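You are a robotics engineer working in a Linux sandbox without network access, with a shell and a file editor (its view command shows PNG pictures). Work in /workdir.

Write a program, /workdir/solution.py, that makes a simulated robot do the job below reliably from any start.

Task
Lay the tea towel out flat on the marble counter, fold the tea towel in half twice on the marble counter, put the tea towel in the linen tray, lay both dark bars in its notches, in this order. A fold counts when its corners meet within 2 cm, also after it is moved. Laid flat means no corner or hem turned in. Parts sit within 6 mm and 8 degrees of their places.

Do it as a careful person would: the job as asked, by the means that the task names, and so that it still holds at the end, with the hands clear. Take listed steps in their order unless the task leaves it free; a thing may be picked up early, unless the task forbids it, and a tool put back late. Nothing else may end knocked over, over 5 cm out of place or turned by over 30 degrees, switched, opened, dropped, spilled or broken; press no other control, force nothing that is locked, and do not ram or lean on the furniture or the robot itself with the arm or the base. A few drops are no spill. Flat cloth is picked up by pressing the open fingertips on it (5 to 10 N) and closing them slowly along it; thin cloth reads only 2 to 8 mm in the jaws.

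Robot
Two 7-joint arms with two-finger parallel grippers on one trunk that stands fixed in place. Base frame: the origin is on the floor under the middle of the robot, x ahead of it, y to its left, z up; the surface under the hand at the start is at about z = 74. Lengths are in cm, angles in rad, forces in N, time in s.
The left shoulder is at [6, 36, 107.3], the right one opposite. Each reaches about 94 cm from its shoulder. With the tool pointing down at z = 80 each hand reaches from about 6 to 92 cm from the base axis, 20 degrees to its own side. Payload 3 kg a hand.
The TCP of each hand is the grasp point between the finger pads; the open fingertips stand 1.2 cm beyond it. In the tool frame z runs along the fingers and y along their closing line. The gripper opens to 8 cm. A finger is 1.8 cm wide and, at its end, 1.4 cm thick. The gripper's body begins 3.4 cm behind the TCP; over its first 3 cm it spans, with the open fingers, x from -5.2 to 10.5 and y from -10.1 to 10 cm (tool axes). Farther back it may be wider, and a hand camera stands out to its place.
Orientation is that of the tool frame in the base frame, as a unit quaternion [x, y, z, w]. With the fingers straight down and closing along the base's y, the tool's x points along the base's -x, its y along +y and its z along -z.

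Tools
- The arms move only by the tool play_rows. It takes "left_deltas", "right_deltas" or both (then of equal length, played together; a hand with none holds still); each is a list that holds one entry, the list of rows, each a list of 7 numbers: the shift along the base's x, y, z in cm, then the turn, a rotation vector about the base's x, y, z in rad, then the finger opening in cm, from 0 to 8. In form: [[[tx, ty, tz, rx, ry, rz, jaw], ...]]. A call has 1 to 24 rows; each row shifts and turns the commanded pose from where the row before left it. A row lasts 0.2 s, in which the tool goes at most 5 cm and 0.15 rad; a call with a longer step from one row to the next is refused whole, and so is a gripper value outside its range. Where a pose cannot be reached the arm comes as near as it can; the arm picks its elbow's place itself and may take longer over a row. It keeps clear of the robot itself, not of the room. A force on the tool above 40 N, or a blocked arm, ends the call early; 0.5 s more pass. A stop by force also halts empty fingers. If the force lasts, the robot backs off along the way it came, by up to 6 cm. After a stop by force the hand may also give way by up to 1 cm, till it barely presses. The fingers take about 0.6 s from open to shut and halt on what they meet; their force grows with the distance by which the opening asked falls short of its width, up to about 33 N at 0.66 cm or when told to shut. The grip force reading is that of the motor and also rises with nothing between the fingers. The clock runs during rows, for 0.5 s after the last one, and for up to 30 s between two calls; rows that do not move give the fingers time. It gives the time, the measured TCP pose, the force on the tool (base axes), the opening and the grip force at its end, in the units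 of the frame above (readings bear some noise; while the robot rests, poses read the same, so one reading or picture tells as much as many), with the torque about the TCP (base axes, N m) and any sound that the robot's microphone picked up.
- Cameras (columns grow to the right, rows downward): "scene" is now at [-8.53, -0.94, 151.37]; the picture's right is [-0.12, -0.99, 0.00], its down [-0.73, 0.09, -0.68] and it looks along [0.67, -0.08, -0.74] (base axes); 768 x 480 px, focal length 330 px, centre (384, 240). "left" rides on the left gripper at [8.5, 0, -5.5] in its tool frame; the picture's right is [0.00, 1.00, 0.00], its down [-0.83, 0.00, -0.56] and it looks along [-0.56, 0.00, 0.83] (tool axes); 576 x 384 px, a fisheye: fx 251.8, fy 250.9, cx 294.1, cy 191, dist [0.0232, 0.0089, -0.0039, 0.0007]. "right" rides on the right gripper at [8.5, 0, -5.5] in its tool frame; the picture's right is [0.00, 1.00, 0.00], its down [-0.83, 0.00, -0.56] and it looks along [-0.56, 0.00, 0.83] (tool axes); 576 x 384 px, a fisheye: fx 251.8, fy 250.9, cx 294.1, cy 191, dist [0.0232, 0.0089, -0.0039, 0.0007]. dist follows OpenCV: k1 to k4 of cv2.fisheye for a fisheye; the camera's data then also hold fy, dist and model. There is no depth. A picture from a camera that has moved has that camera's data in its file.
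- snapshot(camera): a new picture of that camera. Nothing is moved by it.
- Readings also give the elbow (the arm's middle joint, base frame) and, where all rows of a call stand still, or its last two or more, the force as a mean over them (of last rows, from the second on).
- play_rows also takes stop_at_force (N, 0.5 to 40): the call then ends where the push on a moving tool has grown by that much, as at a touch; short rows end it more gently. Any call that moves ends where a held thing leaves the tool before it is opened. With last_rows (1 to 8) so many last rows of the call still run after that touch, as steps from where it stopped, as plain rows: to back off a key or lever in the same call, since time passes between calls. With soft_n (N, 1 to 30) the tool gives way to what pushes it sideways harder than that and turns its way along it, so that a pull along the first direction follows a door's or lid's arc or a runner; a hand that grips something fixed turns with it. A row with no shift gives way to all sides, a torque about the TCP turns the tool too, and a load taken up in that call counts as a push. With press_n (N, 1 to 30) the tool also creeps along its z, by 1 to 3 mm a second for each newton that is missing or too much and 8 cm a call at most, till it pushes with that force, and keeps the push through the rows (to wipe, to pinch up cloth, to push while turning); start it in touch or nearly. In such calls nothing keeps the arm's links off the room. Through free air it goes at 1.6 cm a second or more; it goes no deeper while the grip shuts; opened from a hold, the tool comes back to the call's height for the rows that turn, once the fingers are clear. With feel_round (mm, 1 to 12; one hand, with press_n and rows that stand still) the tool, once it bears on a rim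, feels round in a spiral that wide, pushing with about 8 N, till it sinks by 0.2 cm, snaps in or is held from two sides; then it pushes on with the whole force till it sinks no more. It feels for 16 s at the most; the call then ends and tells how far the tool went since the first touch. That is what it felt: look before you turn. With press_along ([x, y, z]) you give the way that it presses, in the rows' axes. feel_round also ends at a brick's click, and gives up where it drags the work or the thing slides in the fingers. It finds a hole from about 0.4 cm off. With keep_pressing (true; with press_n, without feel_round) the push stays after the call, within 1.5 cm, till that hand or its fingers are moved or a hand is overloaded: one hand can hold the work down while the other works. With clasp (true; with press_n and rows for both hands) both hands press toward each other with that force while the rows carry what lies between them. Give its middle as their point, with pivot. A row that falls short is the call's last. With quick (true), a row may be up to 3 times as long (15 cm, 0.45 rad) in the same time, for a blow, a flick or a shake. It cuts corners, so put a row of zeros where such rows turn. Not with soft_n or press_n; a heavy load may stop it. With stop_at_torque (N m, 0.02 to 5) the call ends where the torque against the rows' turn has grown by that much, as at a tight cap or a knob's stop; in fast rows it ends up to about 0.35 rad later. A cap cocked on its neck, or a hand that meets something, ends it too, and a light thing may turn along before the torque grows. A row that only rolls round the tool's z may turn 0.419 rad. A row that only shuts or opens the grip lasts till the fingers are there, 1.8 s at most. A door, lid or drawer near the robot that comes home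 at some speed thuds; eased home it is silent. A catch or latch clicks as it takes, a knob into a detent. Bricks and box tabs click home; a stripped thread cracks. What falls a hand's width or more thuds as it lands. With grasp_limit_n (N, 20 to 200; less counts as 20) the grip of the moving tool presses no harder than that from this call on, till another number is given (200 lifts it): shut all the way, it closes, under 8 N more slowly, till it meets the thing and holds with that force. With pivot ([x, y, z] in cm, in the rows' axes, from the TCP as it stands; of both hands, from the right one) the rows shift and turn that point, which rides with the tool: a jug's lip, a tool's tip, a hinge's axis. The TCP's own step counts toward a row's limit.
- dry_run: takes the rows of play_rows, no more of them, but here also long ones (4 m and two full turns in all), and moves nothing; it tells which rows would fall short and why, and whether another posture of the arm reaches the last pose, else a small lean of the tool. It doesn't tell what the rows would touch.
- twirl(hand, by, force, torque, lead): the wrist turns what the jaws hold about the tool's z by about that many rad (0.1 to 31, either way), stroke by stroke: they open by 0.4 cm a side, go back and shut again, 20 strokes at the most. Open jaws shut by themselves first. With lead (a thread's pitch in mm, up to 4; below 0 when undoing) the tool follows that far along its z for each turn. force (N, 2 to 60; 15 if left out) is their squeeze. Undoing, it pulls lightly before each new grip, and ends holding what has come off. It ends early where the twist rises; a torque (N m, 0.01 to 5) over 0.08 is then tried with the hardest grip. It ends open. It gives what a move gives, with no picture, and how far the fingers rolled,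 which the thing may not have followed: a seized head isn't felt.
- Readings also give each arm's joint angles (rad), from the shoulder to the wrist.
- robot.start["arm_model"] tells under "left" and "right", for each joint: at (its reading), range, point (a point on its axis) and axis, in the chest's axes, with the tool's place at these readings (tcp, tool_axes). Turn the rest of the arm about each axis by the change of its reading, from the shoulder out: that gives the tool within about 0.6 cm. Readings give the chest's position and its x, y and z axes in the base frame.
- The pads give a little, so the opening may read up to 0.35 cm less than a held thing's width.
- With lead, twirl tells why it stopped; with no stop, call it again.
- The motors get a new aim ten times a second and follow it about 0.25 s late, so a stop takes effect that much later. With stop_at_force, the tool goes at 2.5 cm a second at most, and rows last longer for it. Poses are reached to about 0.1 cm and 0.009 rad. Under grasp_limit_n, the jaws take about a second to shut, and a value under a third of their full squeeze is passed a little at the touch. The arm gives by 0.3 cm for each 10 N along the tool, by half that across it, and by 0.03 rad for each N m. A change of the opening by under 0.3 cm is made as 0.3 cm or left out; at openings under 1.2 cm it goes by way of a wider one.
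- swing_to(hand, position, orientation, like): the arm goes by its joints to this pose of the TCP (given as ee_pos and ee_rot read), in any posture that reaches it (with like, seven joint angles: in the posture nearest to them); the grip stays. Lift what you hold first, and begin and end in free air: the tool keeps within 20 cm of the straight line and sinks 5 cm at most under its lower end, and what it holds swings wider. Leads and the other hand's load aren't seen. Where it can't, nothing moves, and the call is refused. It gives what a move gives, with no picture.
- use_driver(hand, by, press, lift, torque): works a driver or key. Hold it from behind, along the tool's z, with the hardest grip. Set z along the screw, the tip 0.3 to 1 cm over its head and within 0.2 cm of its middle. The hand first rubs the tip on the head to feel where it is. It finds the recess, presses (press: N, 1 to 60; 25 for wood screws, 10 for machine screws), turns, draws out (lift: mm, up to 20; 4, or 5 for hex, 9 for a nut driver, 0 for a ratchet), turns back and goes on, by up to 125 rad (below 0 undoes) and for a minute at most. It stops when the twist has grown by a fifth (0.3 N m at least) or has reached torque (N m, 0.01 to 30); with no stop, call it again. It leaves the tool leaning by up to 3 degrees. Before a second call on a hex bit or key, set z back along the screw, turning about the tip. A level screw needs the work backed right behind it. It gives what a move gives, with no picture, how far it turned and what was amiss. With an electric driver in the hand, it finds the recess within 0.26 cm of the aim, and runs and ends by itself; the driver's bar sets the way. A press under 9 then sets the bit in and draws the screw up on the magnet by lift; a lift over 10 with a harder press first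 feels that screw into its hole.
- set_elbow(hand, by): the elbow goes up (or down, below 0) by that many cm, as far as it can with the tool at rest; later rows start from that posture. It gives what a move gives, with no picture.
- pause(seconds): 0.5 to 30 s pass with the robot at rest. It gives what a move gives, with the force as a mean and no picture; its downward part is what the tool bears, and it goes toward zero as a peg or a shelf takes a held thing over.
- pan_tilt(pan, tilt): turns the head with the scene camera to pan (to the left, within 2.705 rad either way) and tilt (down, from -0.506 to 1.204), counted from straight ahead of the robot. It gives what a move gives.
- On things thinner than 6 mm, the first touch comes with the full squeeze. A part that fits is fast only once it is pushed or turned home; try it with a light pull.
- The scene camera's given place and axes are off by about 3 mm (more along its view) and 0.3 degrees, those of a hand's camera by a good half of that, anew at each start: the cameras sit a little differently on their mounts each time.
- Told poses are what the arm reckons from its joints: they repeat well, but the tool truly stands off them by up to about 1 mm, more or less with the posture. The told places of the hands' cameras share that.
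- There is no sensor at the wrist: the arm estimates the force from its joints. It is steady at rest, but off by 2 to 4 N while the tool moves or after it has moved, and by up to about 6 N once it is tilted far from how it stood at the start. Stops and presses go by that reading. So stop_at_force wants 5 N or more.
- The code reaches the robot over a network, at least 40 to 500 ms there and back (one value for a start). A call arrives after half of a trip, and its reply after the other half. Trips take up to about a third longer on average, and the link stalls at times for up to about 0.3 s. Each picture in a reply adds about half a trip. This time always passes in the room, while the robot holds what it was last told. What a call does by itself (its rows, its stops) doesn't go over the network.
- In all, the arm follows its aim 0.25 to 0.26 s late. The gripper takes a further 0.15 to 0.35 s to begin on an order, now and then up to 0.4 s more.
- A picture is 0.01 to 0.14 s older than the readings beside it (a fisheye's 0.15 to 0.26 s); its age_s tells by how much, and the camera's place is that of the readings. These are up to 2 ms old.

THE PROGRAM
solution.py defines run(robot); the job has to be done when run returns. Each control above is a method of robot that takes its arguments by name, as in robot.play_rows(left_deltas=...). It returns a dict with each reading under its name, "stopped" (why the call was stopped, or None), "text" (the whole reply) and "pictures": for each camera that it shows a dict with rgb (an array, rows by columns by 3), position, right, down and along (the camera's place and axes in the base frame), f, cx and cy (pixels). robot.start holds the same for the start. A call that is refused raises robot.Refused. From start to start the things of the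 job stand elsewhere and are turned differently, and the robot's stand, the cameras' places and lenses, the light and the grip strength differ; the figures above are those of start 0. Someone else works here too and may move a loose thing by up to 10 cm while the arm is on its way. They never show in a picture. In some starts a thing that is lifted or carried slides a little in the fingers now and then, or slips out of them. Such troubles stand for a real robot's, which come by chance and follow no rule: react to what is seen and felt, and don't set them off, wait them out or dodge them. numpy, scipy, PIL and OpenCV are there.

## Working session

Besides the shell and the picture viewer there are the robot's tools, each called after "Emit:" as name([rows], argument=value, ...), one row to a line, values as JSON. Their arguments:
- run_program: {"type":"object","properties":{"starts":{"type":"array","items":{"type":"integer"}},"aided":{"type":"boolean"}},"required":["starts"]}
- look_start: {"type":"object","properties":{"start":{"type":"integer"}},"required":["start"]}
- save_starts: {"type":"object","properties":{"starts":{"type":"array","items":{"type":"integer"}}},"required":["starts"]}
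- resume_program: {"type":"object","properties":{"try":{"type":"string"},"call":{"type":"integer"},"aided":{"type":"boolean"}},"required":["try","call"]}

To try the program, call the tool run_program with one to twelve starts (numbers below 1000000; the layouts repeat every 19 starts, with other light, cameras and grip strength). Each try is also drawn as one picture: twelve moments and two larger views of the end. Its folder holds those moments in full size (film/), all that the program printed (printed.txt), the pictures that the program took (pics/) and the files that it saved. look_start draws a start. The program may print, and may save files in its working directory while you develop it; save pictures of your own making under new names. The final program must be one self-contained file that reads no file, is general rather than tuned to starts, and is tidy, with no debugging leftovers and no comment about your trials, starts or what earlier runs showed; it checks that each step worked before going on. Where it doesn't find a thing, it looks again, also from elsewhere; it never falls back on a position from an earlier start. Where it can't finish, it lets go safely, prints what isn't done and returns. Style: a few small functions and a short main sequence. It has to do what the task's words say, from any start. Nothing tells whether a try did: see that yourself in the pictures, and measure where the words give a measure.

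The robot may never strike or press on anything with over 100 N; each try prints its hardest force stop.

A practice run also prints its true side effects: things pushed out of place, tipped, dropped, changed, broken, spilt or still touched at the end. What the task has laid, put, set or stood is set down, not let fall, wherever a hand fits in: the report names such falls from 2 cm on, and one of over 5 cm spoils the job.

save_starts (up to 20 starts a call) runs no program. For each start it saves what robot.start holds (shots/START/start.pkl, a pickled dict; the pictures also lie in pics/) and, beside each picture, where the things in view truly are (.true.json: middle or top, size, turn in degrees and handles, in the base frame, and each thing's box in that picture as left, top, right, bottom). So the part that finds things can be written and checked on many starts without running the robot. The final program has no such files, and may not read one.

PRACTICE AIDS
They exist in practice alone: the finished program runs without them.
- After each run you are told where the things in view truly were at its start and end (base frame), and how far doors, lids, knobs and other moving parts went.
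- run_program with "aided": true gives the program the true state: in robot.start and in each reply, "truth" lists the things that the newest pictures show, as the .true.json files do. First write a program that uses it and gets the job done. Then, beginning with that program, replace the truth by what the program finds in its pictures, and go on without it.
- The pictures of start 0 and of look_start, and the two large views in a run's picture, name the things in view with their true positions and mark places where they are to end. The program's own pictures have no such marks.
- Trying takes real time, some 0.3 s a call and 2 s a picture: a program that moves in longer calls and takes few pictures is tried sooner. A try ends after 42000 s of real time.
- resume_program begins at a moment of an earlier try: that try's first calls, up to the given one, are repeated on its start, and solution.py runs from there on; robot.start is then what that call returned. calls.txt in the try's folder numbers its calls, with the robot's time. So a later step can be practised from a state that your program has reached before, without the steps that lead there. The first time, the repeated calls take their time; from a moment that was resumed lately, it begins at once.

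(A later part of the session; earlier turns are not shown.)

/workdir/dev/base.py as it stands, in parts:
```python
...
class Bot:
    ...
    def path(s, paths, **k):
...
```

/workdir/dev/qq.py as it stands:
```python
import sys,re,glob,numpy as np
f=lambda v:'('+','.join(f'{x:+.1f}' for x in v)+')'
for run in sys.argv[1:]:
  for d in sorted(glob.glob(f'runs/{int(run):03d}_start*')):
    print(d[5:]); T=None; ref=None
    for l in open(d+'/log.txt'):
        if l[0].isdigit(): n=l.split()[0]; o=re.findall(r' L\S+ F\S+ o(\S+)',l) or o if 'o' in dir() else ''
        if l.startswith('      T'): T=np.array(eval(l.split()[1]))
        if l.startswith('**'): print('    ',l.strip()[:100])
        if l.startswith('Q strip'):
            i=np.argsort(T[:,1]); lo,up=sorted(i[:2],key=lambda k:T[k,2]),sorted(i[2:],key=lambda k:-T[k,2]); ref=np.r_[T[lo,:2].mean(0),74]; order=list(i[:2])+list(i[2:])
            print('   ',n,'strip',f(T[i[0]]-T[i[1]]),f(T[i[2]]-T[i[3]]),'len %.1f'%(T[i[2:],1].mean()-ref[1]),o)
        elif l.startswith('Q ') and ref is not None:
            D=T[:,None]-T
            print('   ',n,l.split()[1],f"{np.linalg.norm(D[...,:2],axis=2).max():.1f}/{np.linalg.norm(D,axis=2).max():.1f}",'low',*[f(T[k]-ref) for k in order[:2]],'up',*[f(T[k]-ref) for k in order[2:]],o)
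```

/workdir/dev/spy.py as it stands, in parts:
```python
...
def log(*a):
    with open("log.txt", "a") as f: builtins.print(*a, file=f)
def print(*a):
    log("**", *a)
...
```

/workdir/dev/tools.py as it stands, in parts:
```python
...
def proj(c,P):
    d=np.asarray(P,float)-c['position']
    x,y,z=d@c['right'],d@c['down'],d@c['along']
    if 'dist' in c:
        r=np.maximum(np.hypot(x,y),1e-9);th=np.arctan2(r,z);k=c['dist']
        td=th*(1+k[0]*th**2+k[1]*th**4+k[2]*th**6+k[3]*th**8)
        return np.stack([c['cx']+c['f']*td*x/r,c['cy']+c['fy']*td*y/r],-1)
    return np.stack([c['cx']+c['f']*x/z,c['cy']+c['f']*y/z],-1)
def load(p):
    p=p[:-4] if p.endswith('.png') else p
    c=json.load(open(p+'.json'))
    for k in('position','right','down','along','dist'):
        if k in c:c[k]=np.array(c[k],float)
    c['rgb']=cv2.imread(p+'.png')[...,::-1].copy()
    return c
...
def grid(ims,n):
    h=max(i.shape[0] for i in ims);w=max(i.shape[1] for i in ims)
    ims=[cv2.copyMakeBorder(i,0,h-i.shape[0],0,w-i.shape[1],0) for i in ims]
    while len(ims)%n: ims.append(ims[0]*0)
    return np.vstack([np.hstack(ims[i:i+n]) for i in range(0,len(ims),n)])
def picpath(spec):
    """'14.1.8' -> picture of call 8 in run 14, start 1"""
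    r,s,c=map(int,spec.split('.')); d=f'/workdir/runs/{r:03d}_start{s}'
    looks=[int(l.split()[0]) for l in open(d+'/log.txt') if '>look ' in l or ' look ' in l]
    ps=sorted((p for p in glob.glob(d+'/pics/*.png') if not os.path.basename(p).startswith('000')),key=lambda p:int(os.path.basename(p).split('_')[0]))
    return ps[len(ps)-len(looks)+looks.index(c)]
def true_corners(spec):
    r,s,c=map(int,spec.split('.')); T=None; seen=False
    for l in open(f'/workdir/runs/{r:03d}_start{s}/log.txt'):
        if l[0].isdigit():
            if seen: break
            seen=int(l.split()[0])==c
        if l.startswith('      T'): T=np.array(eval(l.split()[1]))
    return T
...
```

Emit:
run_program(starts=[166,168,172,173,175,177,178,179], aided=true)

```text
start 166: the program ran to its end; ended at 217 s after 92 calls; force stops 0; side effects: none; picture: runs/061_start166/film.png
truly, at the start (base frame, cm): tea towel middle [61.7, 40.0, 75.9], its own corners [[45.5, 37.3, 74.1], [60.0, 33.6, 74.1], [71.1, 49.2, 74.1], [65.2, 47.1, 75.0]], 23% lying open; marble counter top [74.9, 6.0, 74.0], turned 90.0 degrees; linen tray top [73.5, -32.0, 74.8], turned -90.0 degrees; dark bar middle [50.5, -26.4, 74.8], turned -93.0 degrees; dark bar middle [54.5, -30.7, 74.8], turned -90.0 degrees; linen tray middle [73.5, -32.0, 76.3], turned -90.0 degrees; mailer leaflet middle [89.5, 16.8, 88.7], turned -84.0 degrees; wing nut middle [55.0, 62.5, 75.2], turned -120.0 degrees; thick washer middle [66.5, 63.5, 74.4], turned -90.0 degrees; pusher block middle [74.0, 62.5, 75.8], turned -90.0 degrees; grounds drawer middle [56.4, -57.8, 76.3], turned -90.0 degrees
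truly, at the end (base frame, cm): tea towel middle [58.5, 9.9, 74.7], its own corners [[49.9, 3.2, 74.7], [49.5, -1.0, 74.4], [49.3, -1.7, 74.1], [49.7, 2.3, 74.9]], 26% lying open; marble counter top [74.9, 6.0, 74.0], turned 90.0 degrees; linen tray top [73.5, -32.0, 74.8], turned -90.0 degrees; dark bar middle [50.5, -26.4, 74.8], turned -93.0 degrees; dark bar middle [54.5, -30.7, 74.8], turned -90.0 degrees; mailer leaflet middle [89.5, 16.8, 88.7], turned -84.0 degrees; linen tray middle [73.5, -32.0, 76.3], turned -90.0 degrees
truly, parts that move: blue mailer left inner wall turns from 90 (shut) to 0 (open) degrees: -0 at the start, -0 to -0 on the way, -0 at the end; blue mailer left wall top turns from 90 (shut) to 0 (open) degrees: -0 at the start, -0 to -0 on the way, -0 at the end; blue mailer left outer wall turns from 90 (shut) to 0 (open) degrees: -0 at the start, -0 to -0 on the way, -0 at the end; blue mailer left front ear turns from 90 (shut) to 0 (open) degrees: -0 at the start, -0 to -0 on the way, -0 at the end; blue mailer front wall turns from 90 (shut) to 0 (open) degrees: 0 at the start, 0 to 0 on the way, 0 at the end

start 168: the program ran to its end; ended at 205 s after 87 calls; force stops 0; side effects: none; picture: runs/061_start168/film.png
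truly, at the start (base frame, cm): tea towel middle [75.2, 31.8, 76.0], its own corners [[59.0, 34.9, 74.1], [70.8, 25.8, 74.1], [86.5, 35.0, 74.1], [82.3, 37.4, 74.1]], 23% lying open; marble counter top [75.0, -4.0, 74.0], turned 90.0 degrees; linen tray top [73.5, -42.0, 74.8], turned -90.0 degrees; dark bar middle [48.3, -41.6, 74.8], turned -94.0 degrees; dark bar middle [54.2, -33.8, 74.8], turned -98.0 degrees; linen tray middle [73.5, -42.0, 76.3], turned -90.0 degrees; wing nut middle [55.0, 52.5, 75.2], turned -120.0 degrees; thick washer middle [66.5, 53.5, 74.4], turned -90.0 degrees
truly, at the end (base frame, cm): tea towel middle [58.8, 1.6, 74.8], its own corners [[55.3, 1.4, 74.4], [49.3, -9.0, 74.3], [49.2, -9.6, 74.1], [55.7, 1.6, 74.3]], 25% lying open; marble counter top [75.0, -4.0, 74.0], turned 90.0 degrees; linen tray top [73.5, -42.0, 74.8], turned -90.0 degrees; dark bar middle [48.3, -41.6, 74.8], turned -94.0 degrees; dark bar middle [54.2, -33.8, 74.8], turned -98.0 degrees; mailer leaflet middle [89.1, -5.5, 88.7], turned -107.0 degrees; linen tray middle [73.5, -42.0, 76.3], turned -90.0 degrees
truly, parts that move: blue mailer left inner wall turns from 90 (shut) to 0 (open) degrees: -0 at the start, -0 to -0 on the way, -0 at the end; blue mailer left outer wall turns from 90 (shut) to 0 (open) degrees: -0 at the start, -0 to -0 on the way, -0 at the end; blue mailer left front ear turns from 90 (shut) to 0 (open) degrees: -0 at the start, -0 to -0 on the way, -0 at the end; blue mailer front wall turns from 90 (shut) to 0 (open) degrees: -0 at the start, -0 to -0 on the way, -0 at the end; blue mailer right outer wall turns from 90 (shut) to 0 (open) degrees: -0 at the start, -0 to -0 on the way, -0 at the end; blue mailer right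 front ear turns from 90 (shut) to 0 (open) degrees: -0 at the start, -0 to -0 on the way, -0 at the end; blue mailer right inner wall turns from 90 (shut) to 0 (open) degrees: -0 at the start, -0 to -0 on the way, -0 at the end

start 172: the program ran to its end; ended at 224 s after 87 calls; force stops 0; side effects: none; picture: runs/061_start172/film.png
truly, at the start (base frame, cm): tea towel middle [62.6, 39.8, 76.1], its own corners [[47.0, 38.2, 74.1], [60.8, 33.1, 74.1], [70.7, 47.9, 74.1], [62.8, 39.2, 79.0]], 21% lying open; marble counter top [64.9, 1.0, 74.0], turned 90.0 degrees; linen tray top [63.5, -37.0, 74.8], turned -90.0 degrees; dark bar middle [41.1, -30.4, 74.8], turned -88.0 degrees; dark bar middle [45.8, -35.5, 74.8], turned -91.0 degrees; mailer leaflet middle [78.6, 12.8, 88.7], turned -93.0 degrees; linen tray middle [63.5, -37.0, 76.3], turned -90.0 degrees; pusher block middle [64.0, 57.5, 75.8], turned -90.0 degrees; thick washer middle [56.5, 58.5, 74.4], turned -90.0 degrees; wing nut middle [45.0, 57.5, 75.2], turned -120.0 degrees; grounds drawer middle [46.4, -62.8, 76.3], turned -90.0 degrees; copper hopper middle [60.5, -62.8, 76.3], turned -90.0 degrees
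truly, at the end (base frame, cm): tea towel middle [48.5, 7.2, 74.7], its own corners [[44.6, 7.2, 74.3], [39.4, -2.7, 75.5], [39.5, -3.9, 74.2], [44.7, 7.6, 74.3]], 25% lying open; marble counter top [64.9, 1.0, 74.0], turned 90.0 degrees; linen tray top [63.5, -37.0, 74.8], turned -90.0 degrees; dark bar middle [41.1, -30.4, 74.8], turned -88.0 degrees; dark bar middle [45.8, -35.5, 74.8], turned -91.0 degrees; mailer leaflet middle [78.6, 12.8, 88.7], turned -93.0 degrees; linen tray middle [63.5, -37.0, 76.3], turned -90.0 degrees
truly, parts that move: blue mailer left inner wall turns from 90 (shut) to 0 (open) degrees: -0 at the start, -0 to -0 on the way, -0 at the end; blue mailer left outer wall turns from 90 (shut) to 0 (open) degrees: -0 at the start, -0 to -0 on the way, -0 at the end; blue mailer left front ear turns from 90 (shut) to 0 (open) degrees: -0 at the start, -0 to -0 on the way, -0 at the end; blue mailer front wall turns from 90 (shut) to 0 (open) degrees: 0 at the start, 0 to 0 on the way, 0 at the end

start 173: the program ran to its end; ended at 244 s after 100 calls; force stops 0; side effects: none; picture: runs/061_start173/film.png
truly, at the start (base frame, cm): tea towel middle [63.0, 27.7, 75.9], its own corners [[47.1, 24.6, 74.1], [60.1, 20.2, 74.1], [71.7, 35.6, 74.1], [67.3, 35.7, 74.7]], 21% lying open; marble counter top [70.0, -4.0, 74.0], turned 90.0 degrees; linen tray top [68.5, -42.0, 74.8], turned -90.0 degrees; dark bar middle [45.6, -32.1, 74.8], turned -95.0 degrees; dark bar middle [50.4, -37.3, 74.8], turned -91.0 degrees; mailer leaflet middle [86.4, -1.4, 88.7], turned -93.0 degrees; linen tray middle [68.5, -42.0, 76.3], turned -90.0 degrees
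truly, at the end (base frame, cm): tea towel middle [53.2, 2.2, 74.7], its own corners [[48.7, 1.4, 74.3], [44.1, -9.0, 74.9], [44.3, -9.7, 74.6], [47.8, 1.6, 74.3]], 24% lying open; marble counter top [70.0, -4.0, 74.0], turned 90.0 degrees; linen tray top [68.5, -42.0, 74.8], turned -90.0 degrees; dark bar middle [45.6, -32.1, 74.8], turned -95.0 degrees; dark bar middle [50.4, -37.3, 74.8], turned -91.0 degrees; linen tray middle [68.5, -42.0, 76.3], turned -90.0 degrees; mailer leaflet middle [86.4, -1.4, 88.7], turned -93.0 degrees
truly, parts that move: blue mailer left front ear turns from 90 (shut) to 0 (open) degrees: -0 at the start, -0 to -0 on the way, -0 at the end; blue mailer front wall turns from 90 (shut) to 0 (open) degrees: 0 at the start, 0 to 0 on the way, 0 at the end; blue mailer right front ear turns from 90 (shut) to 0 (open) degrees: -0 at the start, -0 to -0 on the way, -0 at the end; blue mailer right outer wall turns from 90 (shut) to 0 (open) degrees: -0 at the start, -0 to -0 on the way, -0 at the end; blue mailer right inner wall turns from 90 (shut) to 0 (open) degrees: -0 at the start, -0 to -0 on the way, -0 at the end

start 175: the program ran to its end; ended at 488 s after 216 calls; force stops 0; side effects: none; picture: runs/061_start175/film.png
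truly, at the start (base frame, cm): tea towel middle [65.4, 37.1, 75.9], its own corners [[49.2, 35.3, 74.1], [64.2, 30.4, 74.1], [74.0, 45.8, 74.1], [70.2, 41.0, 75.1]], 23% lying open; marble counter top [70.0, -4.0, 74.0], turned 90.0 degrees; linen tray top [68.5, -42.0, 74.8], turned -90.0 degrees; dark bar middle [46.2, -42.7, 74.8], turned -90.0 degrees; dark bar middle [51.3, -41.4, 74.8], turned -88.0 degrees; linen tray middle [68.5, -42.0, 76.3], turned -90.0 degrees; mailer leaflet middle [87.5, -2.2, 88.7], turned -99.0 degrees; grounds drawer middle [51.4, -67.8, 76.3], turned -90.0 degrees; pusher block middle [69.0, 52.5, 75.8], turned -90.0 degrees; copper hopper middle [65.5, -67.8, 76.3], turned -90.0 degrees; thick washer middle [61.5, 53.5, 74.4], turned -90.0 degrees
truly, at the end (base frame, cm): tea towel middle [55.1, 10.4, 76.5], its own corners [[52.2, 2.8, 75.1], [64.7, 12.8, 74.3], [56.0, 15.9, 74.6], [60.9, 18.0, 74.1]], 15% lying open; marble counter top [70.0, -4.0, 74.0], turned 90.0 degrees; linen tray top [68.5, -42.0, 74.8], turned -90.0 degrees; dark bar middle [46.2, -42.7, 74.8], turned -90.0 degrees; dark bar middle [51.3, -41.4, 74.8], turned -88.0 degrees; mailer leaflet middle [87.5, -2.2, 88.7], turned -99.0 degrees; linen tray middle [68.5, -42.0, 76.3], turned -90.0 degrees; wing nut middle [50.0, 52.5, 75.2], turned -120.0 degrees; thick washer middle [61.5, 53.5, 74.4], turned -90.0 degrees; pusher block middle [69.0, 52.5, 75.8], turned -90.0 degrees
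truly, parts that move: blue mailer left front ear turns from 90 (shut) to 0 (open) degrees: -0 at the start, -0 to -0 on the way, -0 at the end; blue mailer front wall turns from 90 (shut) to 0 (open) degrees: 0 at the start, 0 to 0 on the way, 0 at the end; blue mailer right front ear turns from 90 (shut) to 0 (open) degrees: -0 at the start, -0 to -0 on the way, -0 at the end

start 177: the program ran to its end; ended at 209 s after 93 calls; force stops 0; side effects: none; picture: runs/061_start177/film.png
truly, at the start (base frame, cm): tea towel middle [59.9, 17.5, 75.9], its own corners [[44.7, 15.0, 74.1], [59.5, 10.9, 74.2], [68.0, 27.4, 74.1], [58.7, 15.3, 80.3]], 20% lying open; marble counter top [70.0, -14.0, 74.0], turned 90.0 degrees; linen tray top [68.5, -52.0, 74.8], turned -90.0 degrees; dark bar middle [44.4, -49.2, 74.8], turned -87.0 degrees; dark bar middle [49.7, -51.8, 74.8], turned -95.0 degrees; mailer leaflet middle [86.4, -7.9, 88.7], turned -98.0 degrees; pusher block middle [69.0, 42.5, 75.8], turned -90.0 degrees; linen tray middle [68.5, -52.0, 76.3], turned -90.0 degrees; thick washer middle [61.5, 43.5, 74.4], turned -90.0 degrees; wing nut middle [50.0, 42.5, 75.2], turned -120.0 degrees
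truly, at the end (base frame, cm): tea towel middle [53.1, -3.6, 74.4], its own corners [[45.3, -14.6, 74.8], [44.3, -13.9, 74.4], [44.3, -14.6, 74.3], [44.4, -13.6, 75.2]], 25% lying open; marble counter top [70.0, -14.0, 74.0], turned 90.0 degrees; linen tray top [68.5, -52.0, 74.8], turned -90.0 degrees; dark bar middle [44.4, -49.2, 74.8], turned -87.0 degrees; dark bar middle [49.7, -51.8, 74.8], turned -95.0 degrees; mailer leaflet middle [86.4, -7.9, 88.7], turned -98.0 degrees; linen tray middle [68.5, -52.0, 76.3], turned -90.0 degrees

start 178: the program ran to its end; ended at 223 s after 92 calls; force stops 0; side effects: none; picture: runs/061_start178/film.png
truly, at the start (base frame, cm): tea towel middle [57.1, 19.9, 76.0], its own corners [[41.4, 24.2, 74.1], [53.5, 14.0, 74.1], [69.8, 21.6, 74.1], [62.9, 31.0, 74.1]], 24% lying open; marble counter top [60.0, -14.0, 74.0], turned 90.0 degrees; linen tray top [58.5, -52.0, 74.8], turned -90.0 degrees; dark bar middle [34.4, -50.7, 74.8], turned -100.0 degrees; dark bar middle [40.2, -51.5, 74.8], turned -90.0 degrees; mailer leaflet middle [78.5, -10.1, 88.7], turned -98.0 degrees; linen tray middle [58.5, -52.0, 76.3], turned -90.0 degrees; grounds drawer middle [41.4, -77.8, 76.3], turned -90.0 degrees; copper hopper middle [55.5, -77.8, 76.3], turned -90.0 degrees
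truly, at the end (base frame, cm): tea towel middle [43.2, -3.3, 74.7], its own corners [[40.4, -3.6, 74.3], [34.7, -14.2, 74.4], [34.4, -14.9, 74.1], [38.6, -3.6, 74.3]], 26% lying open; marble counter top [60.0, -14.0, 74.0], turned 90.0 degrees; linen tray top [58.5, -52.0, 74.8], turned -90.0 degrees; dark bar middle [34.4, -50.7, 74.8], turned -100.0 degrees; dark bar middle [40.2, -51.5, 74.8], turned -90.0 degrees; linen tray middle [58.5, -52.0, 76.3], turned -90.0 degrees; mailer leaflet middle [78.5, -10.1, 88.7], turned -98.0 degrees
truly, parts that move: blue mailer left front ear turns from 90 (shut) to 0 (open) degrees: -0 at the start, -0 to -0 on the way, -0 at the end; blue mailer front wall turns from 90 (shut) to 0 (open) degrees: 0 at the start, 0 to 0 on the way, 0 at the end

start 179: the program ran to its end; ended at 426 s after 183 calls; force stops 0; side effects: none; picture: runs/061_start179/film.png
truly, at the start (base frame, cm): tea towel middle [64.1, 29.7, 76.4], its own corners [[49.0, 34.8, 74.1], [59.4, 24.3, 74.2], [76.2, 32.4, 74.1], [62.6, 24.4, 78.0]], 20% lying open; marble counter top [70.0, -4.0, 74.0], turned 90.0 degrees; linen tray top [68.5, -42.0, 74.8], turned -90.0 degrees; dark bar middle [44.0, -40.4, 74.8], turned -94.0 degrees; dark bar middle [50.0, -38.5, 74.8], turned -91.0 degrees; mailer leaflet middle [83.2, 5.2, 88.7], turned -91.0 degrees; linen tray middle [68.5, -42.0, 76.3], turned -90.0 degrees; pusher block middle [69.0, 52.5, 75.8], turned -90.0 degrees
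truly, at the end (base frame, cm): tea towel middle [53.6, 2.2, 74.8], its own corners [[44.3, -9.5, 74.3], [49.0, 3.0, 74.3], [48.9, 2.1, 74.3], [45.0, -8.7, 74.5]], 25% lying open; marble counter top [70.0, -4.0, 74.0], turned 90.0 degrees; linen tray top [68.5, -42.0, 74.8], turned -90.0 degrees; dark bar middle [44.0, -40.4, 74.8], turned -94.0 degrees; dark bar middle [50.0, -38.5, 74.8], turned -91.0 degrees; mailer leaflet middle [83.2, 5.2, 88.7], turned -91.0 degrees; linen tray middle [68.5, -42.0, 76.3], turned -90.0 degrees
truly, parts that move: blue mailer left inner wall turns from 90 (shut) to 0 (open) degrees: -0 at the start, -0 to -0 on the way, -0 at the end; blue mailer left outer wall turns from 90 (shut) to 0 (open) degrees: -0 at the start, -0 to -0 on the way, -0 at the end; blue mailer left front ear turns from 90 (shut) to 0 (open) degrees: -0 at the start, -0 to -0 on the way, -0 at the end; blue mailer front wall turns from 90 (shut) to 0 (open) degrees: 0 at the start, 0 to 0 on the way, 0 at the end
```

```bash
cd /workdir; for d in runs/061_*; do mkdir -p keep/$(basename $d); cp -r $d/pics keep/$(basename $d)/; done; python dev/qq.py 61; cat dev/tv.py; cat dev/packv.py; ls keep/061_start177/pics | tail -14
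```

```text
061_start166
    72 strip (-0.2,-0.8,-0.3) (+0.2,-0.8,+0.0) len 45.3 ['0.21']
    76 v2 3.6/3.7 low (-0.3,-0.1,+0.1) (-0.1,+0.5,+0.3) up (+0.0,+2.8,+1.0) (+0.1,+3.5,+0.8) ['0.21']
    80 v3 2.3/2.5 low (-0.3,-0.1,+0.1) (-0.1,+0.5,+0.3) up (+1.0,+0.4,+1.1) (+0.9,+1.9,+1.1) ['0.21']
    84 v0 3.7/3.8 low (-0.3,-0.2,+0.1) (-0.1,+0.5,+0.4) up (+0.0,+2.7,+1.4) (+0.1,+3.5,+1.0) ['0.21']
    88 v1 4.9/5.0 low (-0.3,-0.2,+0.1) (-0.1,+0.5,+0.4) up (+0.0,+3.8,+0.9) (+0.3,+4.7,+0.7) ['0.21']
    92 end 4.9/5.0 low (-0.3,-0.2,+0.1) (-0.1,+0.5,+0.4) up (+0.1,+3.8,+0.9) (+0.3,+4.7,+0.7) ['1.45']
061_start168
    67 strip (-0.1,-0.6,-0.2) (+0.2,-0.7,-0.5) len 45.4 ['0.21']
    71 v0 1.1/1.5 low (-0.2,-0.1,+0.1) (-0.3,+0.5,+0.3) up (+0.1,+0.9,+1.2) (+0.4,-0.2,+0.7) ['0.21']
    75 v1 13.3/13.3 low (-0.2,-0.1,+0.1) (-0.2,+0.5,+0.3) up (+5.0,+12.1,+0.3) (+5.0,+11.5,+0.3) ['0.21']
    79 v2 14.4/14.4 low (-0.3,+0.0,+0.1) (-0.2,+0.6,+0.3) up (+5.2,+12.2,+0.3) (+6.4,+12.7,+0.3) ['0.21']
    83 v3 12.9/13.0 low (-0.3,+0.0,+0.1) (-0.2,+0.6,+0.3) up (+6.2,+11.2,+0.3) (+5.8,+11.0,+0.4) ['0.21']
    87 end 12.9/13.0 low (-0.3,+0.0,+0.1) (-0.2,+0.6,+0.3) up (+6.2,+11.2,+0.3) (+5.8,+11.0,+0.4) ['1.53']
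061_start172
    67 strip (+0.2,-1.4,-1.4) (+0.5,-0.8,-0.2) len 45.1 ['0.22']
    71 v0 0.9/1.3 low (+0.0,-0.6,+0.3) (-0.2,+0.3,+0.6) up (+0.0,+0.3,+1.2) (-0.1,-0.4,+0.9) ['0.22']
    75 v1 12.9/12.9 low (+0.0,-0.5,+0.2) (-0.1,+0.6,+1.5) up (+4.9,+11.4,+0.4) (+4.9,+11.3,+0.3) ['0.22']
    79 v2 14.1/14.1 low (+0.0,-0.5,+0.2) (-0.1,+0.6,+1.5) up (+5.9,+12.3,+0.4) (+5.6,+11.9,+0.3) ['0.22']
    83 v3 12.6/12.6 low (+0.1,-0.6,+0.2) (+0.0,+0.6,+1.5) up (+5.3,+10.9,+0.3) (+5.2,+10.6,+0.3) ['0.22']
    87 end 12.6/12.6 low (+0.1,-0.6,+0.2) (+0.0,+0.6,+1.5) up (+5.3,+10.9,+0.3) (+5.2,+10.5,+0.3) ['1.5']
061_start173
    80 strip (+0.2,-0.7,-0.3) (+0.2,-0.8,-0.1) len 45.5 ['0.22']
    84 v1 1.9/1.9 low (+0.0,-0.2,+0.6) (-0.2,+0.4,+1.0) up (-0.1,+1.0,+1.1) (+0.8,-0.7,+0.8) ['0.19']
    88 v2 12.1/12.1 low (+0.0,-0.2,+0.6) (-0.2,+0.4,+0.9) up (+3.8,+11.2,+0.4) (+3.7,+10.0,+0.4) ['0.19']
    92 v3 11.7/11.7 low (+0.0,-0.2,+0.6) (-0.2,+0.4,+0.9) up (+6.6,+9.4,+0.5) (+4.6,+9.8,+0.3) ['0.19']
    96 v0 11.9/11.9 low (+0.0,-0.2,+0.6) (-0.2,+0.4,+0.9) up (+3.5,+11.0,+0.3) (+4.4,+10.8,+0.3) ['0.19']
    100 end 11.9/11.9 low (+0.0,-0.2,+0.6) (-0.2,+0.4,+0.9) up (+3.5,+11.0,+0.3) (+4.4,+10.8,+0.3) ['1.54']
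061_start175
     ** Spreading the towel again: stopped in row 3 (right hand): the held thing left the tool
     ** Spreading the towel again: the left hand did not get where it was sent
     ** Spreading the towel again: the left hand did not get where it was sent
     ** Spreading the towel again: the left hand did not get where it was sent
     ** Not done: the towel is not laid flat
061_start177
    73 strip (-0.1,-0.9,-0.1) (-0.2,-0.8,-0.8) len 45.4 ['0.22']
    77 v1 2.2/2.3 low (-0.0,-0.4,+0.3) (-0.0,+0.4,+0.3) up (+0.3,+0.1,+1.4) (+1.2,-1.5,+0.8) ['0.22']
    81 v2 11.9/11.9 low (+0.1,-0.5,+0.3) (+0.1,+0.4,+0.4) up (+0.2,+2.3,+1.0) (+6.3,+9.7,+0.3) ['0.22']
    85 v3 2.7/2.7 low (-0.0,-0.4,+0.3) (-0.0,+0.4,+0.4) up (+1.1,+1.5,+1.1) (+2.1,-1.0,+0.6) ['0.22']
    89 v0 1.4/1.5 low (-0.0,-0.5,+0.3) (+0.1,+0.2,+0.4) up (+0.1,+0.5,+1.2) (+1.1,-0.5,+0.7) ['0.22']
    93 end 1.3/1.4 low (-0.0,-0.5,+0.3) (-0.0,+0.2,+0.4) up (+0.1,+0.5,+1.2) (+1.0,-0.5,+0.8) ['1.52']
061_start178
    72 strip (-0.3,-0.9,-0.3) (+0.2,-0.8,+0.0) len 45.2 ['0.21']
    76 v2 5.7/5.8 low (-0.2,-0.2,+0.1) (+0.1,+0.6,+0.4) up (+0.4,+5.2,+0.9) (+0.5,+5.4,+0.7) ['0.21']
    80 v3 12.5/12.5 low (-0.2,-0.2,+0.1) (+0.1,+0.6,+0.4) up (+4.8,+11.3,+0.6) (+4.5,+11.1,+0.5) ['0.21']
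    84 v0 16.8/16.8 low (-0.2,-0.2,+0.1) (+0.1,+0.6,+0.4) up (+9.1,+13.8,+0.5) (+8.6,+11.6,+0.3) ['0.21']
    88 v1 12.8/12.8 low (-0.2,-0.2,+0.1) (+0.1,+0.6,+0.4) up (+4.0,+11.2,+0.3) (+5.8,+11.2,+0.3) ['0.21']
    92 end 12.8/12.8 low (-0.2,-0.2,+0.1) (+0.1,+0.6,+0.4) up (+4.0,+11.2,+0.3) (+5.8,+11.2,+0.3) ['1.48']
061_start179
     ** Spreading the towel again: stopped in row 3 (right hand): the held thing left the tool
    163 strip (-0.6,-1.1,+0.1) (+0.3,-0.3,-0.1) len 45.4 ['0.23']
    167 v3 2.1/2.4 low (-0.4,-0.4,+0.2) (+0.3,+0.4,+0.3) up (+0.8,+0.1,+1.8) (+1.3,-1.5,+1.4) ['0.23']
    171 v0 12.5/12.5 low (-0.4,-0.4,+0.3) (+0.3,+0.4,+0.5) up (+3.5,+11.5,+0.4) (+3.0,+9.9,+0.4) ['0.23']
    175 v1 11.7/11.7 low (-0.4,-0.4,+0.3) (+0.3,+0.4,+0.4) up (+3.0,+10.5,+0.4) (+3.6,+10.6,+0.3) ['0.23']
    179 v2 13.4/13.4 low (-0.4,-0.4,+0.3) (+0.3,+0.4,+0.4) up (+4.3,+12.1,+0.3) (+4.2,+11.1,+0.3) ['0.23']
    183 end 13.4/13.4 low (-0.4,-0.4,+0.3) (+0.3,+0.4,+0.5) up (+4.3,+12.1,+0.3) (+4.2,+11.2,+0.3) ['1.48']
import sys;sys.path.insert(0,'/workdir/dev')
from tools import *
# tv.py cols scale spec...  : plan views of the towel's place
ims=[]
for spec in sys.argv[3:]:
    s=int(spec.split('.')[1]); F,cy=layout(s); c=load(picpath(spec)); lane=np.clip(cy+16.5,8,21)
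    im=top(c,F-7,F+43,lane-32,lane+32,float(sys.argv[2])); im=np.clip(im.astype('f')*200/np.percentile(im,80),0,255).astype('u1')
    cv2.putText(im,spec,(4,14),0,.5,(0,200,0),2); ims.append(im)
cv2.imwrite('/workdir/v/a.png',grid(ims,int(sys.argv[1])))
import sys;sys.path.insert(0,'/workdir/dev')
from tools import *
import re
# packv.py cols scale regex run[.start]... : plan views centred on the towel, with the true corners
ims=[]; k=float(sys.argv[2])
for a in sys.argv[4:]:
    r,*s=a.split('.')
    for d in sorted(glob.glob(f'/workdir/runs/{int(r):03d}_start'+(s[0] if s else '*'))):
        st=int(d.split('start')[1])
        for l in open(d+'/log.txt'):
            if l[0].isdigit() and 'see_cloth>look' in l and re.search(sys.argv[3],l):
                spec=f'{int(r)}.{st}.{l.split()[0]}'; F,cy=layout(st); c=load(picpath(spec))
                x,y=c['position'][0]+8.5,c['position'][1]; H=float(os.environ.get('H',16)); W=float(os.environ.get('W',16))
                im=top(c,x-H-2,x+H-2,y-W,y+W,k,74.9); im=np.clip(im.astype('f')*210/np.percentile(im,90),0,255).astype('u1')
                T=true_corners(spec)
                if T is not None:
                    for i,p in enumerate(T): cv2.circle(im,(int((y+W-p[1])*k),int((x+H-2-p[0])*k)),2,[(255,0,0),(0,160,0),(0,0,0),(255,0,255)][i],-1)
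                    spec+=' %.1f/%.1f'%tuple(max(np.linalg.norm((a-b)[:n]) for a in T for b in T) for n in (2,3))
                cv2.putText(im,spec,(4,14),0,.5,(0,200,0),2); ims.append(im)
cv2.imwrite('/workdir/v/a.png',grid(ims,int(sys.argv[1])))
104_left.json
104_left.png
105_scene.json
105_scene.png
109_left.json
109_left.png
110_scene.json
110_scene.png
113_left.json
113_left.png
115_scene.json
115_scene.png
119_left.json
119_left.png
```

```bash
cd /workdir; cat dev/tools.py; cat dev/pics.py; grep -n "look" runs/061_start168/log.txt | tail -12 | cut -c1-80
```

```text
import cv2,numpy as np,json,pickle,glob,os,sys
def proj(c,P):
    d=np.asarray(P,float)-c['position']
    x,y,z=d@c['right'],d@c['down'],d@c['along']
    if 'dist' in c:
        r=np.maximum(np.hypot(x,y),1e-9);th=np.arctan2(r,z);k=c['dist']
        td=th*(1+k[0]*th**2+k[1]*th**4+k[2]*th**6+k[3]*th**8)
        return np.stack([c['cx']+c['f']*td*x/r,c['cy']+c['fy']*td*y/r],-1)
    return np.stack([c['cx']+c['f']*x/z,c['cy']+c['f']*y/z],-1)
def load(p):
    p=p[:-4] if p.endswith('.png') else p
    c=json.load(open(p+'.json'))
    for k in('position','right','down','along','dist'):
        if k in c:c[k]=np.array(c[k],float)
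    c['rgb']=cv2.imread(p+'.png')[...,::-1].copy()
    return c
def top(c,x0,x1,y0,y1,s,z=74.1):
    X,Y=np.meshgrid(x1-np.arange(int((x1-x0)*s))/s,y1-np.arange(int((y1-y0)*s))/s,indexing='ij')
    uv=proj(c,np.stack([X,Y,np.full_like(X,z)],-1)).astype('f')
    return cv2.remap(c['rgb'][...,::-1].copy(),uv[...,0],uv[...,1],cv2.INTER_CUBIC)
def truth(i,name):
    out=[]
    for c in('scene','left','right'):
        for x in json.load(open(f'/workdir/shots/{i}/pics/000_{c}.true.json'))['things']:
            x.pop('box',None)
            if x['name']==name and x not in out: out.append(x)
    return out
def grid(ims,n):
    h=max(i.shape[0] for i in ims);w=max(i.shape[1] for i in ims)
    ims=[cv2.copyMakeBorder(i,0,h-i.shape[0],0,w-i.shape[1],0) for i in ims]
    while len(ims)%n: ims.append(ims[0]*0)
    return np.vstack([np.hstack(ims[i:i+n]) for i in range(0,len(ims),n)])
def picpath(spec):
    """'14.1.8' -> picture of call 8 in run 14, start 1"""
    r,s,c=map(int,spec.split('.')); d=f'/workdir/runs/{r:03d}_start{s}'
    looks=[int(l.split()[0]) for l in open(d+'/log.txt') if '>look ' in l or ' look ' in l]
    ps=sorted((p for p in glob.glob(d+'/pics/*.png') if not os.path.basename(p).startswith('000')),key=lambda p:int(os.path.basename(p).split('_')[0]))
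    return ps[len(ps)-len(looks)+looks.index(c)]
def true_corners(spec):
    r,s,c=map(int,spec.split('.')); T=None; seen=False
    for l in open(f'/workdir/runs/{r:03d}_start{s}/log.txt'):
        if l[0].isdigit():
            if seen: break
            seen=int(l.split()[0])==c
        if l.startswith('      T'): T=np.array(eval(l.split()[1]))
    return T
def layout(i):
    t=truth(i%19,'marble counter')[0]['top']; return t[0]-29.5,t[1]
def survey_white(spec,cam):
    r,s,c=map(int,spec.split('.'))
    ds=[d for d in sorted(glob.glob(f'/workdir/runs/*_start{s}')) if int(os.path.basename(d)[:3])<=r and glob.glob(d+f'/pics/00[45]_{cam}.png')]
    return load(glob.glob(ds[-1]+f'/pics/00[45]_{cam}.png')[0])['rgb']
import sys;sys.path.insert(0,'/workdir/dev')
from tools import *
# pics.py run columns [slice]
ps=sorted(p for p in glob.glob(f'/workdir/runs/{sys.argv[1]}/pics/*.png') if not os.path.basename(p).startswith('000'))
ps=eval('ps[%s]'%(sys.argv[3] if len(sys.argv)>3 else '1:'))
ims=[cv2.resize(cv2.imread(p)[20:350,40:540],None,fx=.7,fy=.7,interpolation=cv2.INTER_AREA) for p in ps]
for im,p in zip(ims,ps): cv2.putText(im,os.path.basename(p)[:-4],(4,12),0,.4,(0,255,0),1)
cv2.imwrite('/workdir/v/a.png',grid(ims,int(sys.argv[2])))
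63:39 [0] spread>spread_by_corner>pinch_mate>look right
89:54 [0] spread>overview>view>see_cloth>look left
111:67 [0] look scene
117:70 [0] look left
118:71 [0] look scene
124:74 [0] look left
126:75 [0] look scene
132:78 [0] look left
134:79 [0] look scene
140:82 [0] look left
142:83 [0] look scene
149:87 [0] view>see_cloth>look left
```

```bash
cd /workdir; cat > dev/rawv.py <<'E'
import sys;sys.path.insert(0,'/workdir/dev')
from tools import *
# rawv.py cols scale spec... : raw pictures
k=float(sys.argv[2]); ims=[]
for spec in sys.argv[3:]:
    c=load(picpath(spec)); im=c['rgb'][...,::-1].copy(); T=true_corners(spec)
    if T is not None:
        for i,p in enumerate(proj(c,T)): cv2.circle(im,tuple(int(v) for v in p),2,[(255,0,0),(0,160,0),(0,0,0),(255,0,255)][i],-1)
    if 'dist' not in c and T is not None:
        u,v=proj(c,T.mean(0)+(8,8,0)).astype(int); im=cv2.resize(im[max(v-96,0):v+96,max(u-144,0):u+144],None,fx=2,fy=2,interpolation=cv2.INTER_CUBIC)
    im=cv2.resize(im,None,fx=k,fy=k,interpolation=cv2.INTER_AREA); cv2.putText(im,spec,(4,14),0,.5,(0,200,0),2); ims.append(im)
cv2.imwrite('/workdir/v/a.png',grid(ims,int(sys.argv[1])))
E
python dev/rawv.py 3 0.85 61.168.70 61.172.70 61.173.83 61.166.75 61.178.75 61.168.74 61.168.71 61.178.76 61.168.75
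```

```text
(no output)
```

View /workdir/v/a.png

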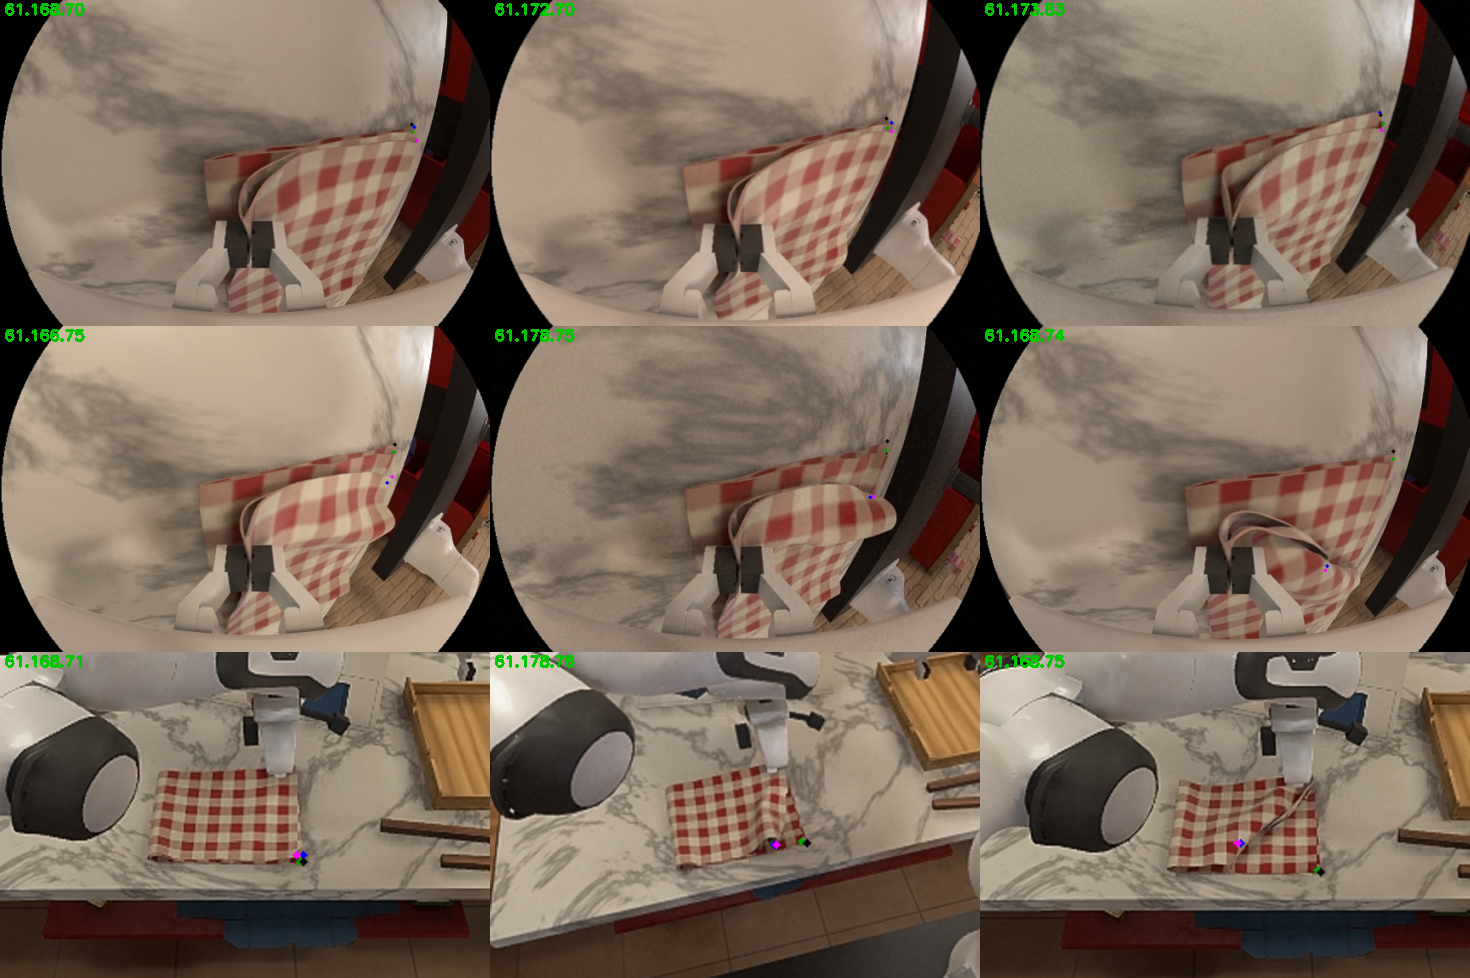

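```bash
cd /workdir; python - <<'E'
import re,glob,numpy as np
for d in sorted(glob.glob('runs/059_*')+glob.glob('runs/061_*')):
    rows=[]
    for l in open(d+'/log.txt'):
        if l[0].isdigit(): rows.append([l.strip(),rows[-1][1] if rows else None])
        elif l.startswith('      T'): rows[-1][1]=np.array(eval(l.split()[1]))
    s=''
    for l,T in rows:
        w=l.split()[2]; D=lambda i,j:np.linalg.norm(T[i]-T[j])
        if w.endswith('lay_diagonal>feel'):
            P=[np.array(eval(p)) for p in re.findall(r' [LR](\[[^]]*\])',l)]
            s+=f" | span {P[0][1]-P[1][1]:.1f} d02 {D(0,2):.1f}"+(' STOP' if 'STOP' in l else '')
        if w.endswith('lay_flat>rest'): s+=f" hang {D(0,2)-D(1,3):+.1f}"
        if w.endswith('lay_flat>release>rise>move'): s+=f" laid {D(0,2)-D(1,3):+.1f}"
    print(d[5:],s)
E
python dev/story.py 61 80 175 179; grep -B2 -A1 "SHORT\|STOP" runs/061_start175/log.txt | grep -v "^      [TYB]" | cut -c1-330 | head -40
```

```text
059_start166  | span 51.0 d02 54.9 hang +1.3 laid +1.0
059_start167  | span 49.0 d02 52.8 STOP | span 29.5 d02 43.6 STOP | span 50.9 d02 50.9 | span 51.0 d02 19.2 | span 50.9 d02 51.8 | span 50.9 d02 17.2
059_start168  | span 50.9 d02 53.7 hang +1.8 laid +2.3
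059_start169  | span 50.8 d02 52.4 | span 51.0 d02 50.3 hang +4.8 laid +0.1
059_start170  | span 51.0 d02 54.5 hang +0.8 laid +1.4
059_start171  | span 51.0 d02 51.1 hang +1.8 laid +1.7
059_start172  | span 51.0 d02 55.6 hang +2.0 laid +3.1
059_start173  | span 51.0 d02 48.9 hang +1.7 laid +1.6
059_start174  | span 51.1 d02 55.1 | span 51.0 d02 19.7 hang -0.9 laid +0.7
059_start175  | span 51.1 d02 53.6 hang +1.5 laid +2.6
059_start176  | span 50.9 d02 52.8 hang +2.5 laid +1.5
059_start177  | span 50.8 d02 53.5 hang +1.4 laid +1.3
061_start166  | span 51.0 d02 54.2 hang +1.9 laid +1.7
061_start168  | span 51.1 d02 54.2 hang +3.1 laid +1.9
061_start172  | span 51.0 d02 54.5 hang +3.7 laid +2.0
061_start173  | span 51.0 d02 53.5 hang +0.6 laid -3.1
061_start175  | span 33.9 d02 32.0 STOP | span 50.9 d02 12.5 | span 51.2 d02 52.9 hang +16.3 laid +15.1
061_start177  | span 51.1 d02 52.7 hang +2.3 laid +1.7
061_start178  | span 51.1 d02 53.1 hang +0.4 laid +1.9
061_start179  | span 34.6 d02 29.3 STOP | span 51.0 d02 11.0 | span 50.9 d02 54.8 hang +2.2 laid +2.3
s175 [488] 19:Lc0(1,0.26) ~ 29tail:Rc2(4,0.37) △ !30: the held thing left t {stopped in row 3 (right hand): the held thing left the tool} FLAP 52:Lc3(3,0.59) ~ ~ 67tail:Rc0(2,0.33) △ 87:Lc3(1,0.41) ~ 97tail:Rc1(2,0.18) △ under 117:Lc0(2,0.22) ~ 127tail:Rc2(1,0.37) △ 141:Rc1(2,0.26) LAY DRAW 166:Lc1(0,0.18) ~ {left hand did not get where it was sent} FLAP 189:Lc1(9,0.15) ~ {left hand did not get where it was sent} 208:Lc2(10,0.18) ~ {left hand did not get where it was sent} {towel is not laid flat}
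s179 [0] 19:Lc0(2,0.25) ~ 29tail:Rc2(3,0.5) △ !30: the held thing left t {stopped in row 3 (right hand): the held thing left the tool} FLAP 52:Lc2(2,0.3) ~ ~ 67tail:Rc3(2,0.47) △ 85:Lc1(2,0.25) ~ 95tail:Rc3(2,0.25) △ under 115:Lc2(2,0.28) ~ 125tail:Rc0(3,0.53) △ 139:Rc3(1,0.25) LAY U1.18@150(0.98) 155:Lc1(16,0.53)Rc3(15,0.53)
29 [56] spread>spread_by_corner>pinch_tail>pinch_tip>pinch>grip>shift R[58.2,13.5,75.5] F[1,-2,10] o0.37
30 [58] spread>spread_by_corner>lay_diagonal>rise>move R[57.9,13.3,80.7] F[-1,2,-2] o0.0 STOP stopped in row 3 (right hand): the held thing left the tool; the comma
--
69 [151] spread>spread_by_corner>lay_diagonal>move L[37.1,31.2,106.0] F[1,1,-2] o0.3 R[37.1,2.2,106.0] F[0,1,-1] o0.18
70 [153] spread>spread_by_corner>lay_diagonal>feel L[37.1,33.7,106.0] F[1,-2,-1] o0.3 R[37.1,-0.2,106.0] F[0,5,-1] o0.22 STOP stopped in row 8 (left hand): the force on the tool changed by as much
--
166 [380] spread>spread_by_corner><genexpr>>pinch>grip>shift L[42.9,-3.9,75.4] F[-1,0,10] o0.18
167 [385] spread>spread_by_corner>pinch_tail>trail>move L[52.9,1.2,133.3] F[0,0,0] o0.18 R[50.0,-31.2,104.0] F[0,2,0] o4.96 SHORT left hand out of reach, approached as far as the arm can: row 17 (row 17: joint 1 at its end (1 is at the shoulder); short by 1.2 cm and 0.052 rad)
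--
189 [428] spread>spread_by_corner>pinch_flap>pinch_tip>pinch>grip>shift L[60.9,4.6,75.9] F[2,1,9] o0.15
190 [433] spread>spread_by_corner>pinch_tail>trail>move L[53.0,2.1,135.9] F[1,0,1] o0.15 R[50.0,-31.3,104.1] F[0,0,0] o3.96 SHORT left hand out of reach, approached as far as the arm can: row 15 (row 15: joint 1 at its end (1 is at the shoulder); short by 1.7 cm and 0.052 rad)
--
208 [472] spread>spread_by_corner><genexpr>>pinch>grip>shift L[53.4,3.1,75.5] F[2,-1,10] o0.18
209 [478] spread>spread_by_corner>pinch_tail>trail>move L[52.7,1.9,134.8] F[1,1,0] o0.18 R[50.0,-31.3,104.0] F[0,0,0] o3.96 SHORT left hand out of reach, approached as far as the arm can: row 23 (row 23: joint 1 at its end (1 is at the shoulder); short by 0.9 cm and 0.07 rad)
210 [478] spread>spread_by_corner>pinch_tail>trail>move L[52.8,1.5,134.7] F[1,2,-1] o0.18 R[50.0,-31.3,104.0] F[0,0,0] o3.96 SHORT left hand out of reach, approached as far as the arm can: row 1 (row 1: joint 1 at its end (1 is at the shoulder); short by 3.4 cm and 0.052 rad)
```

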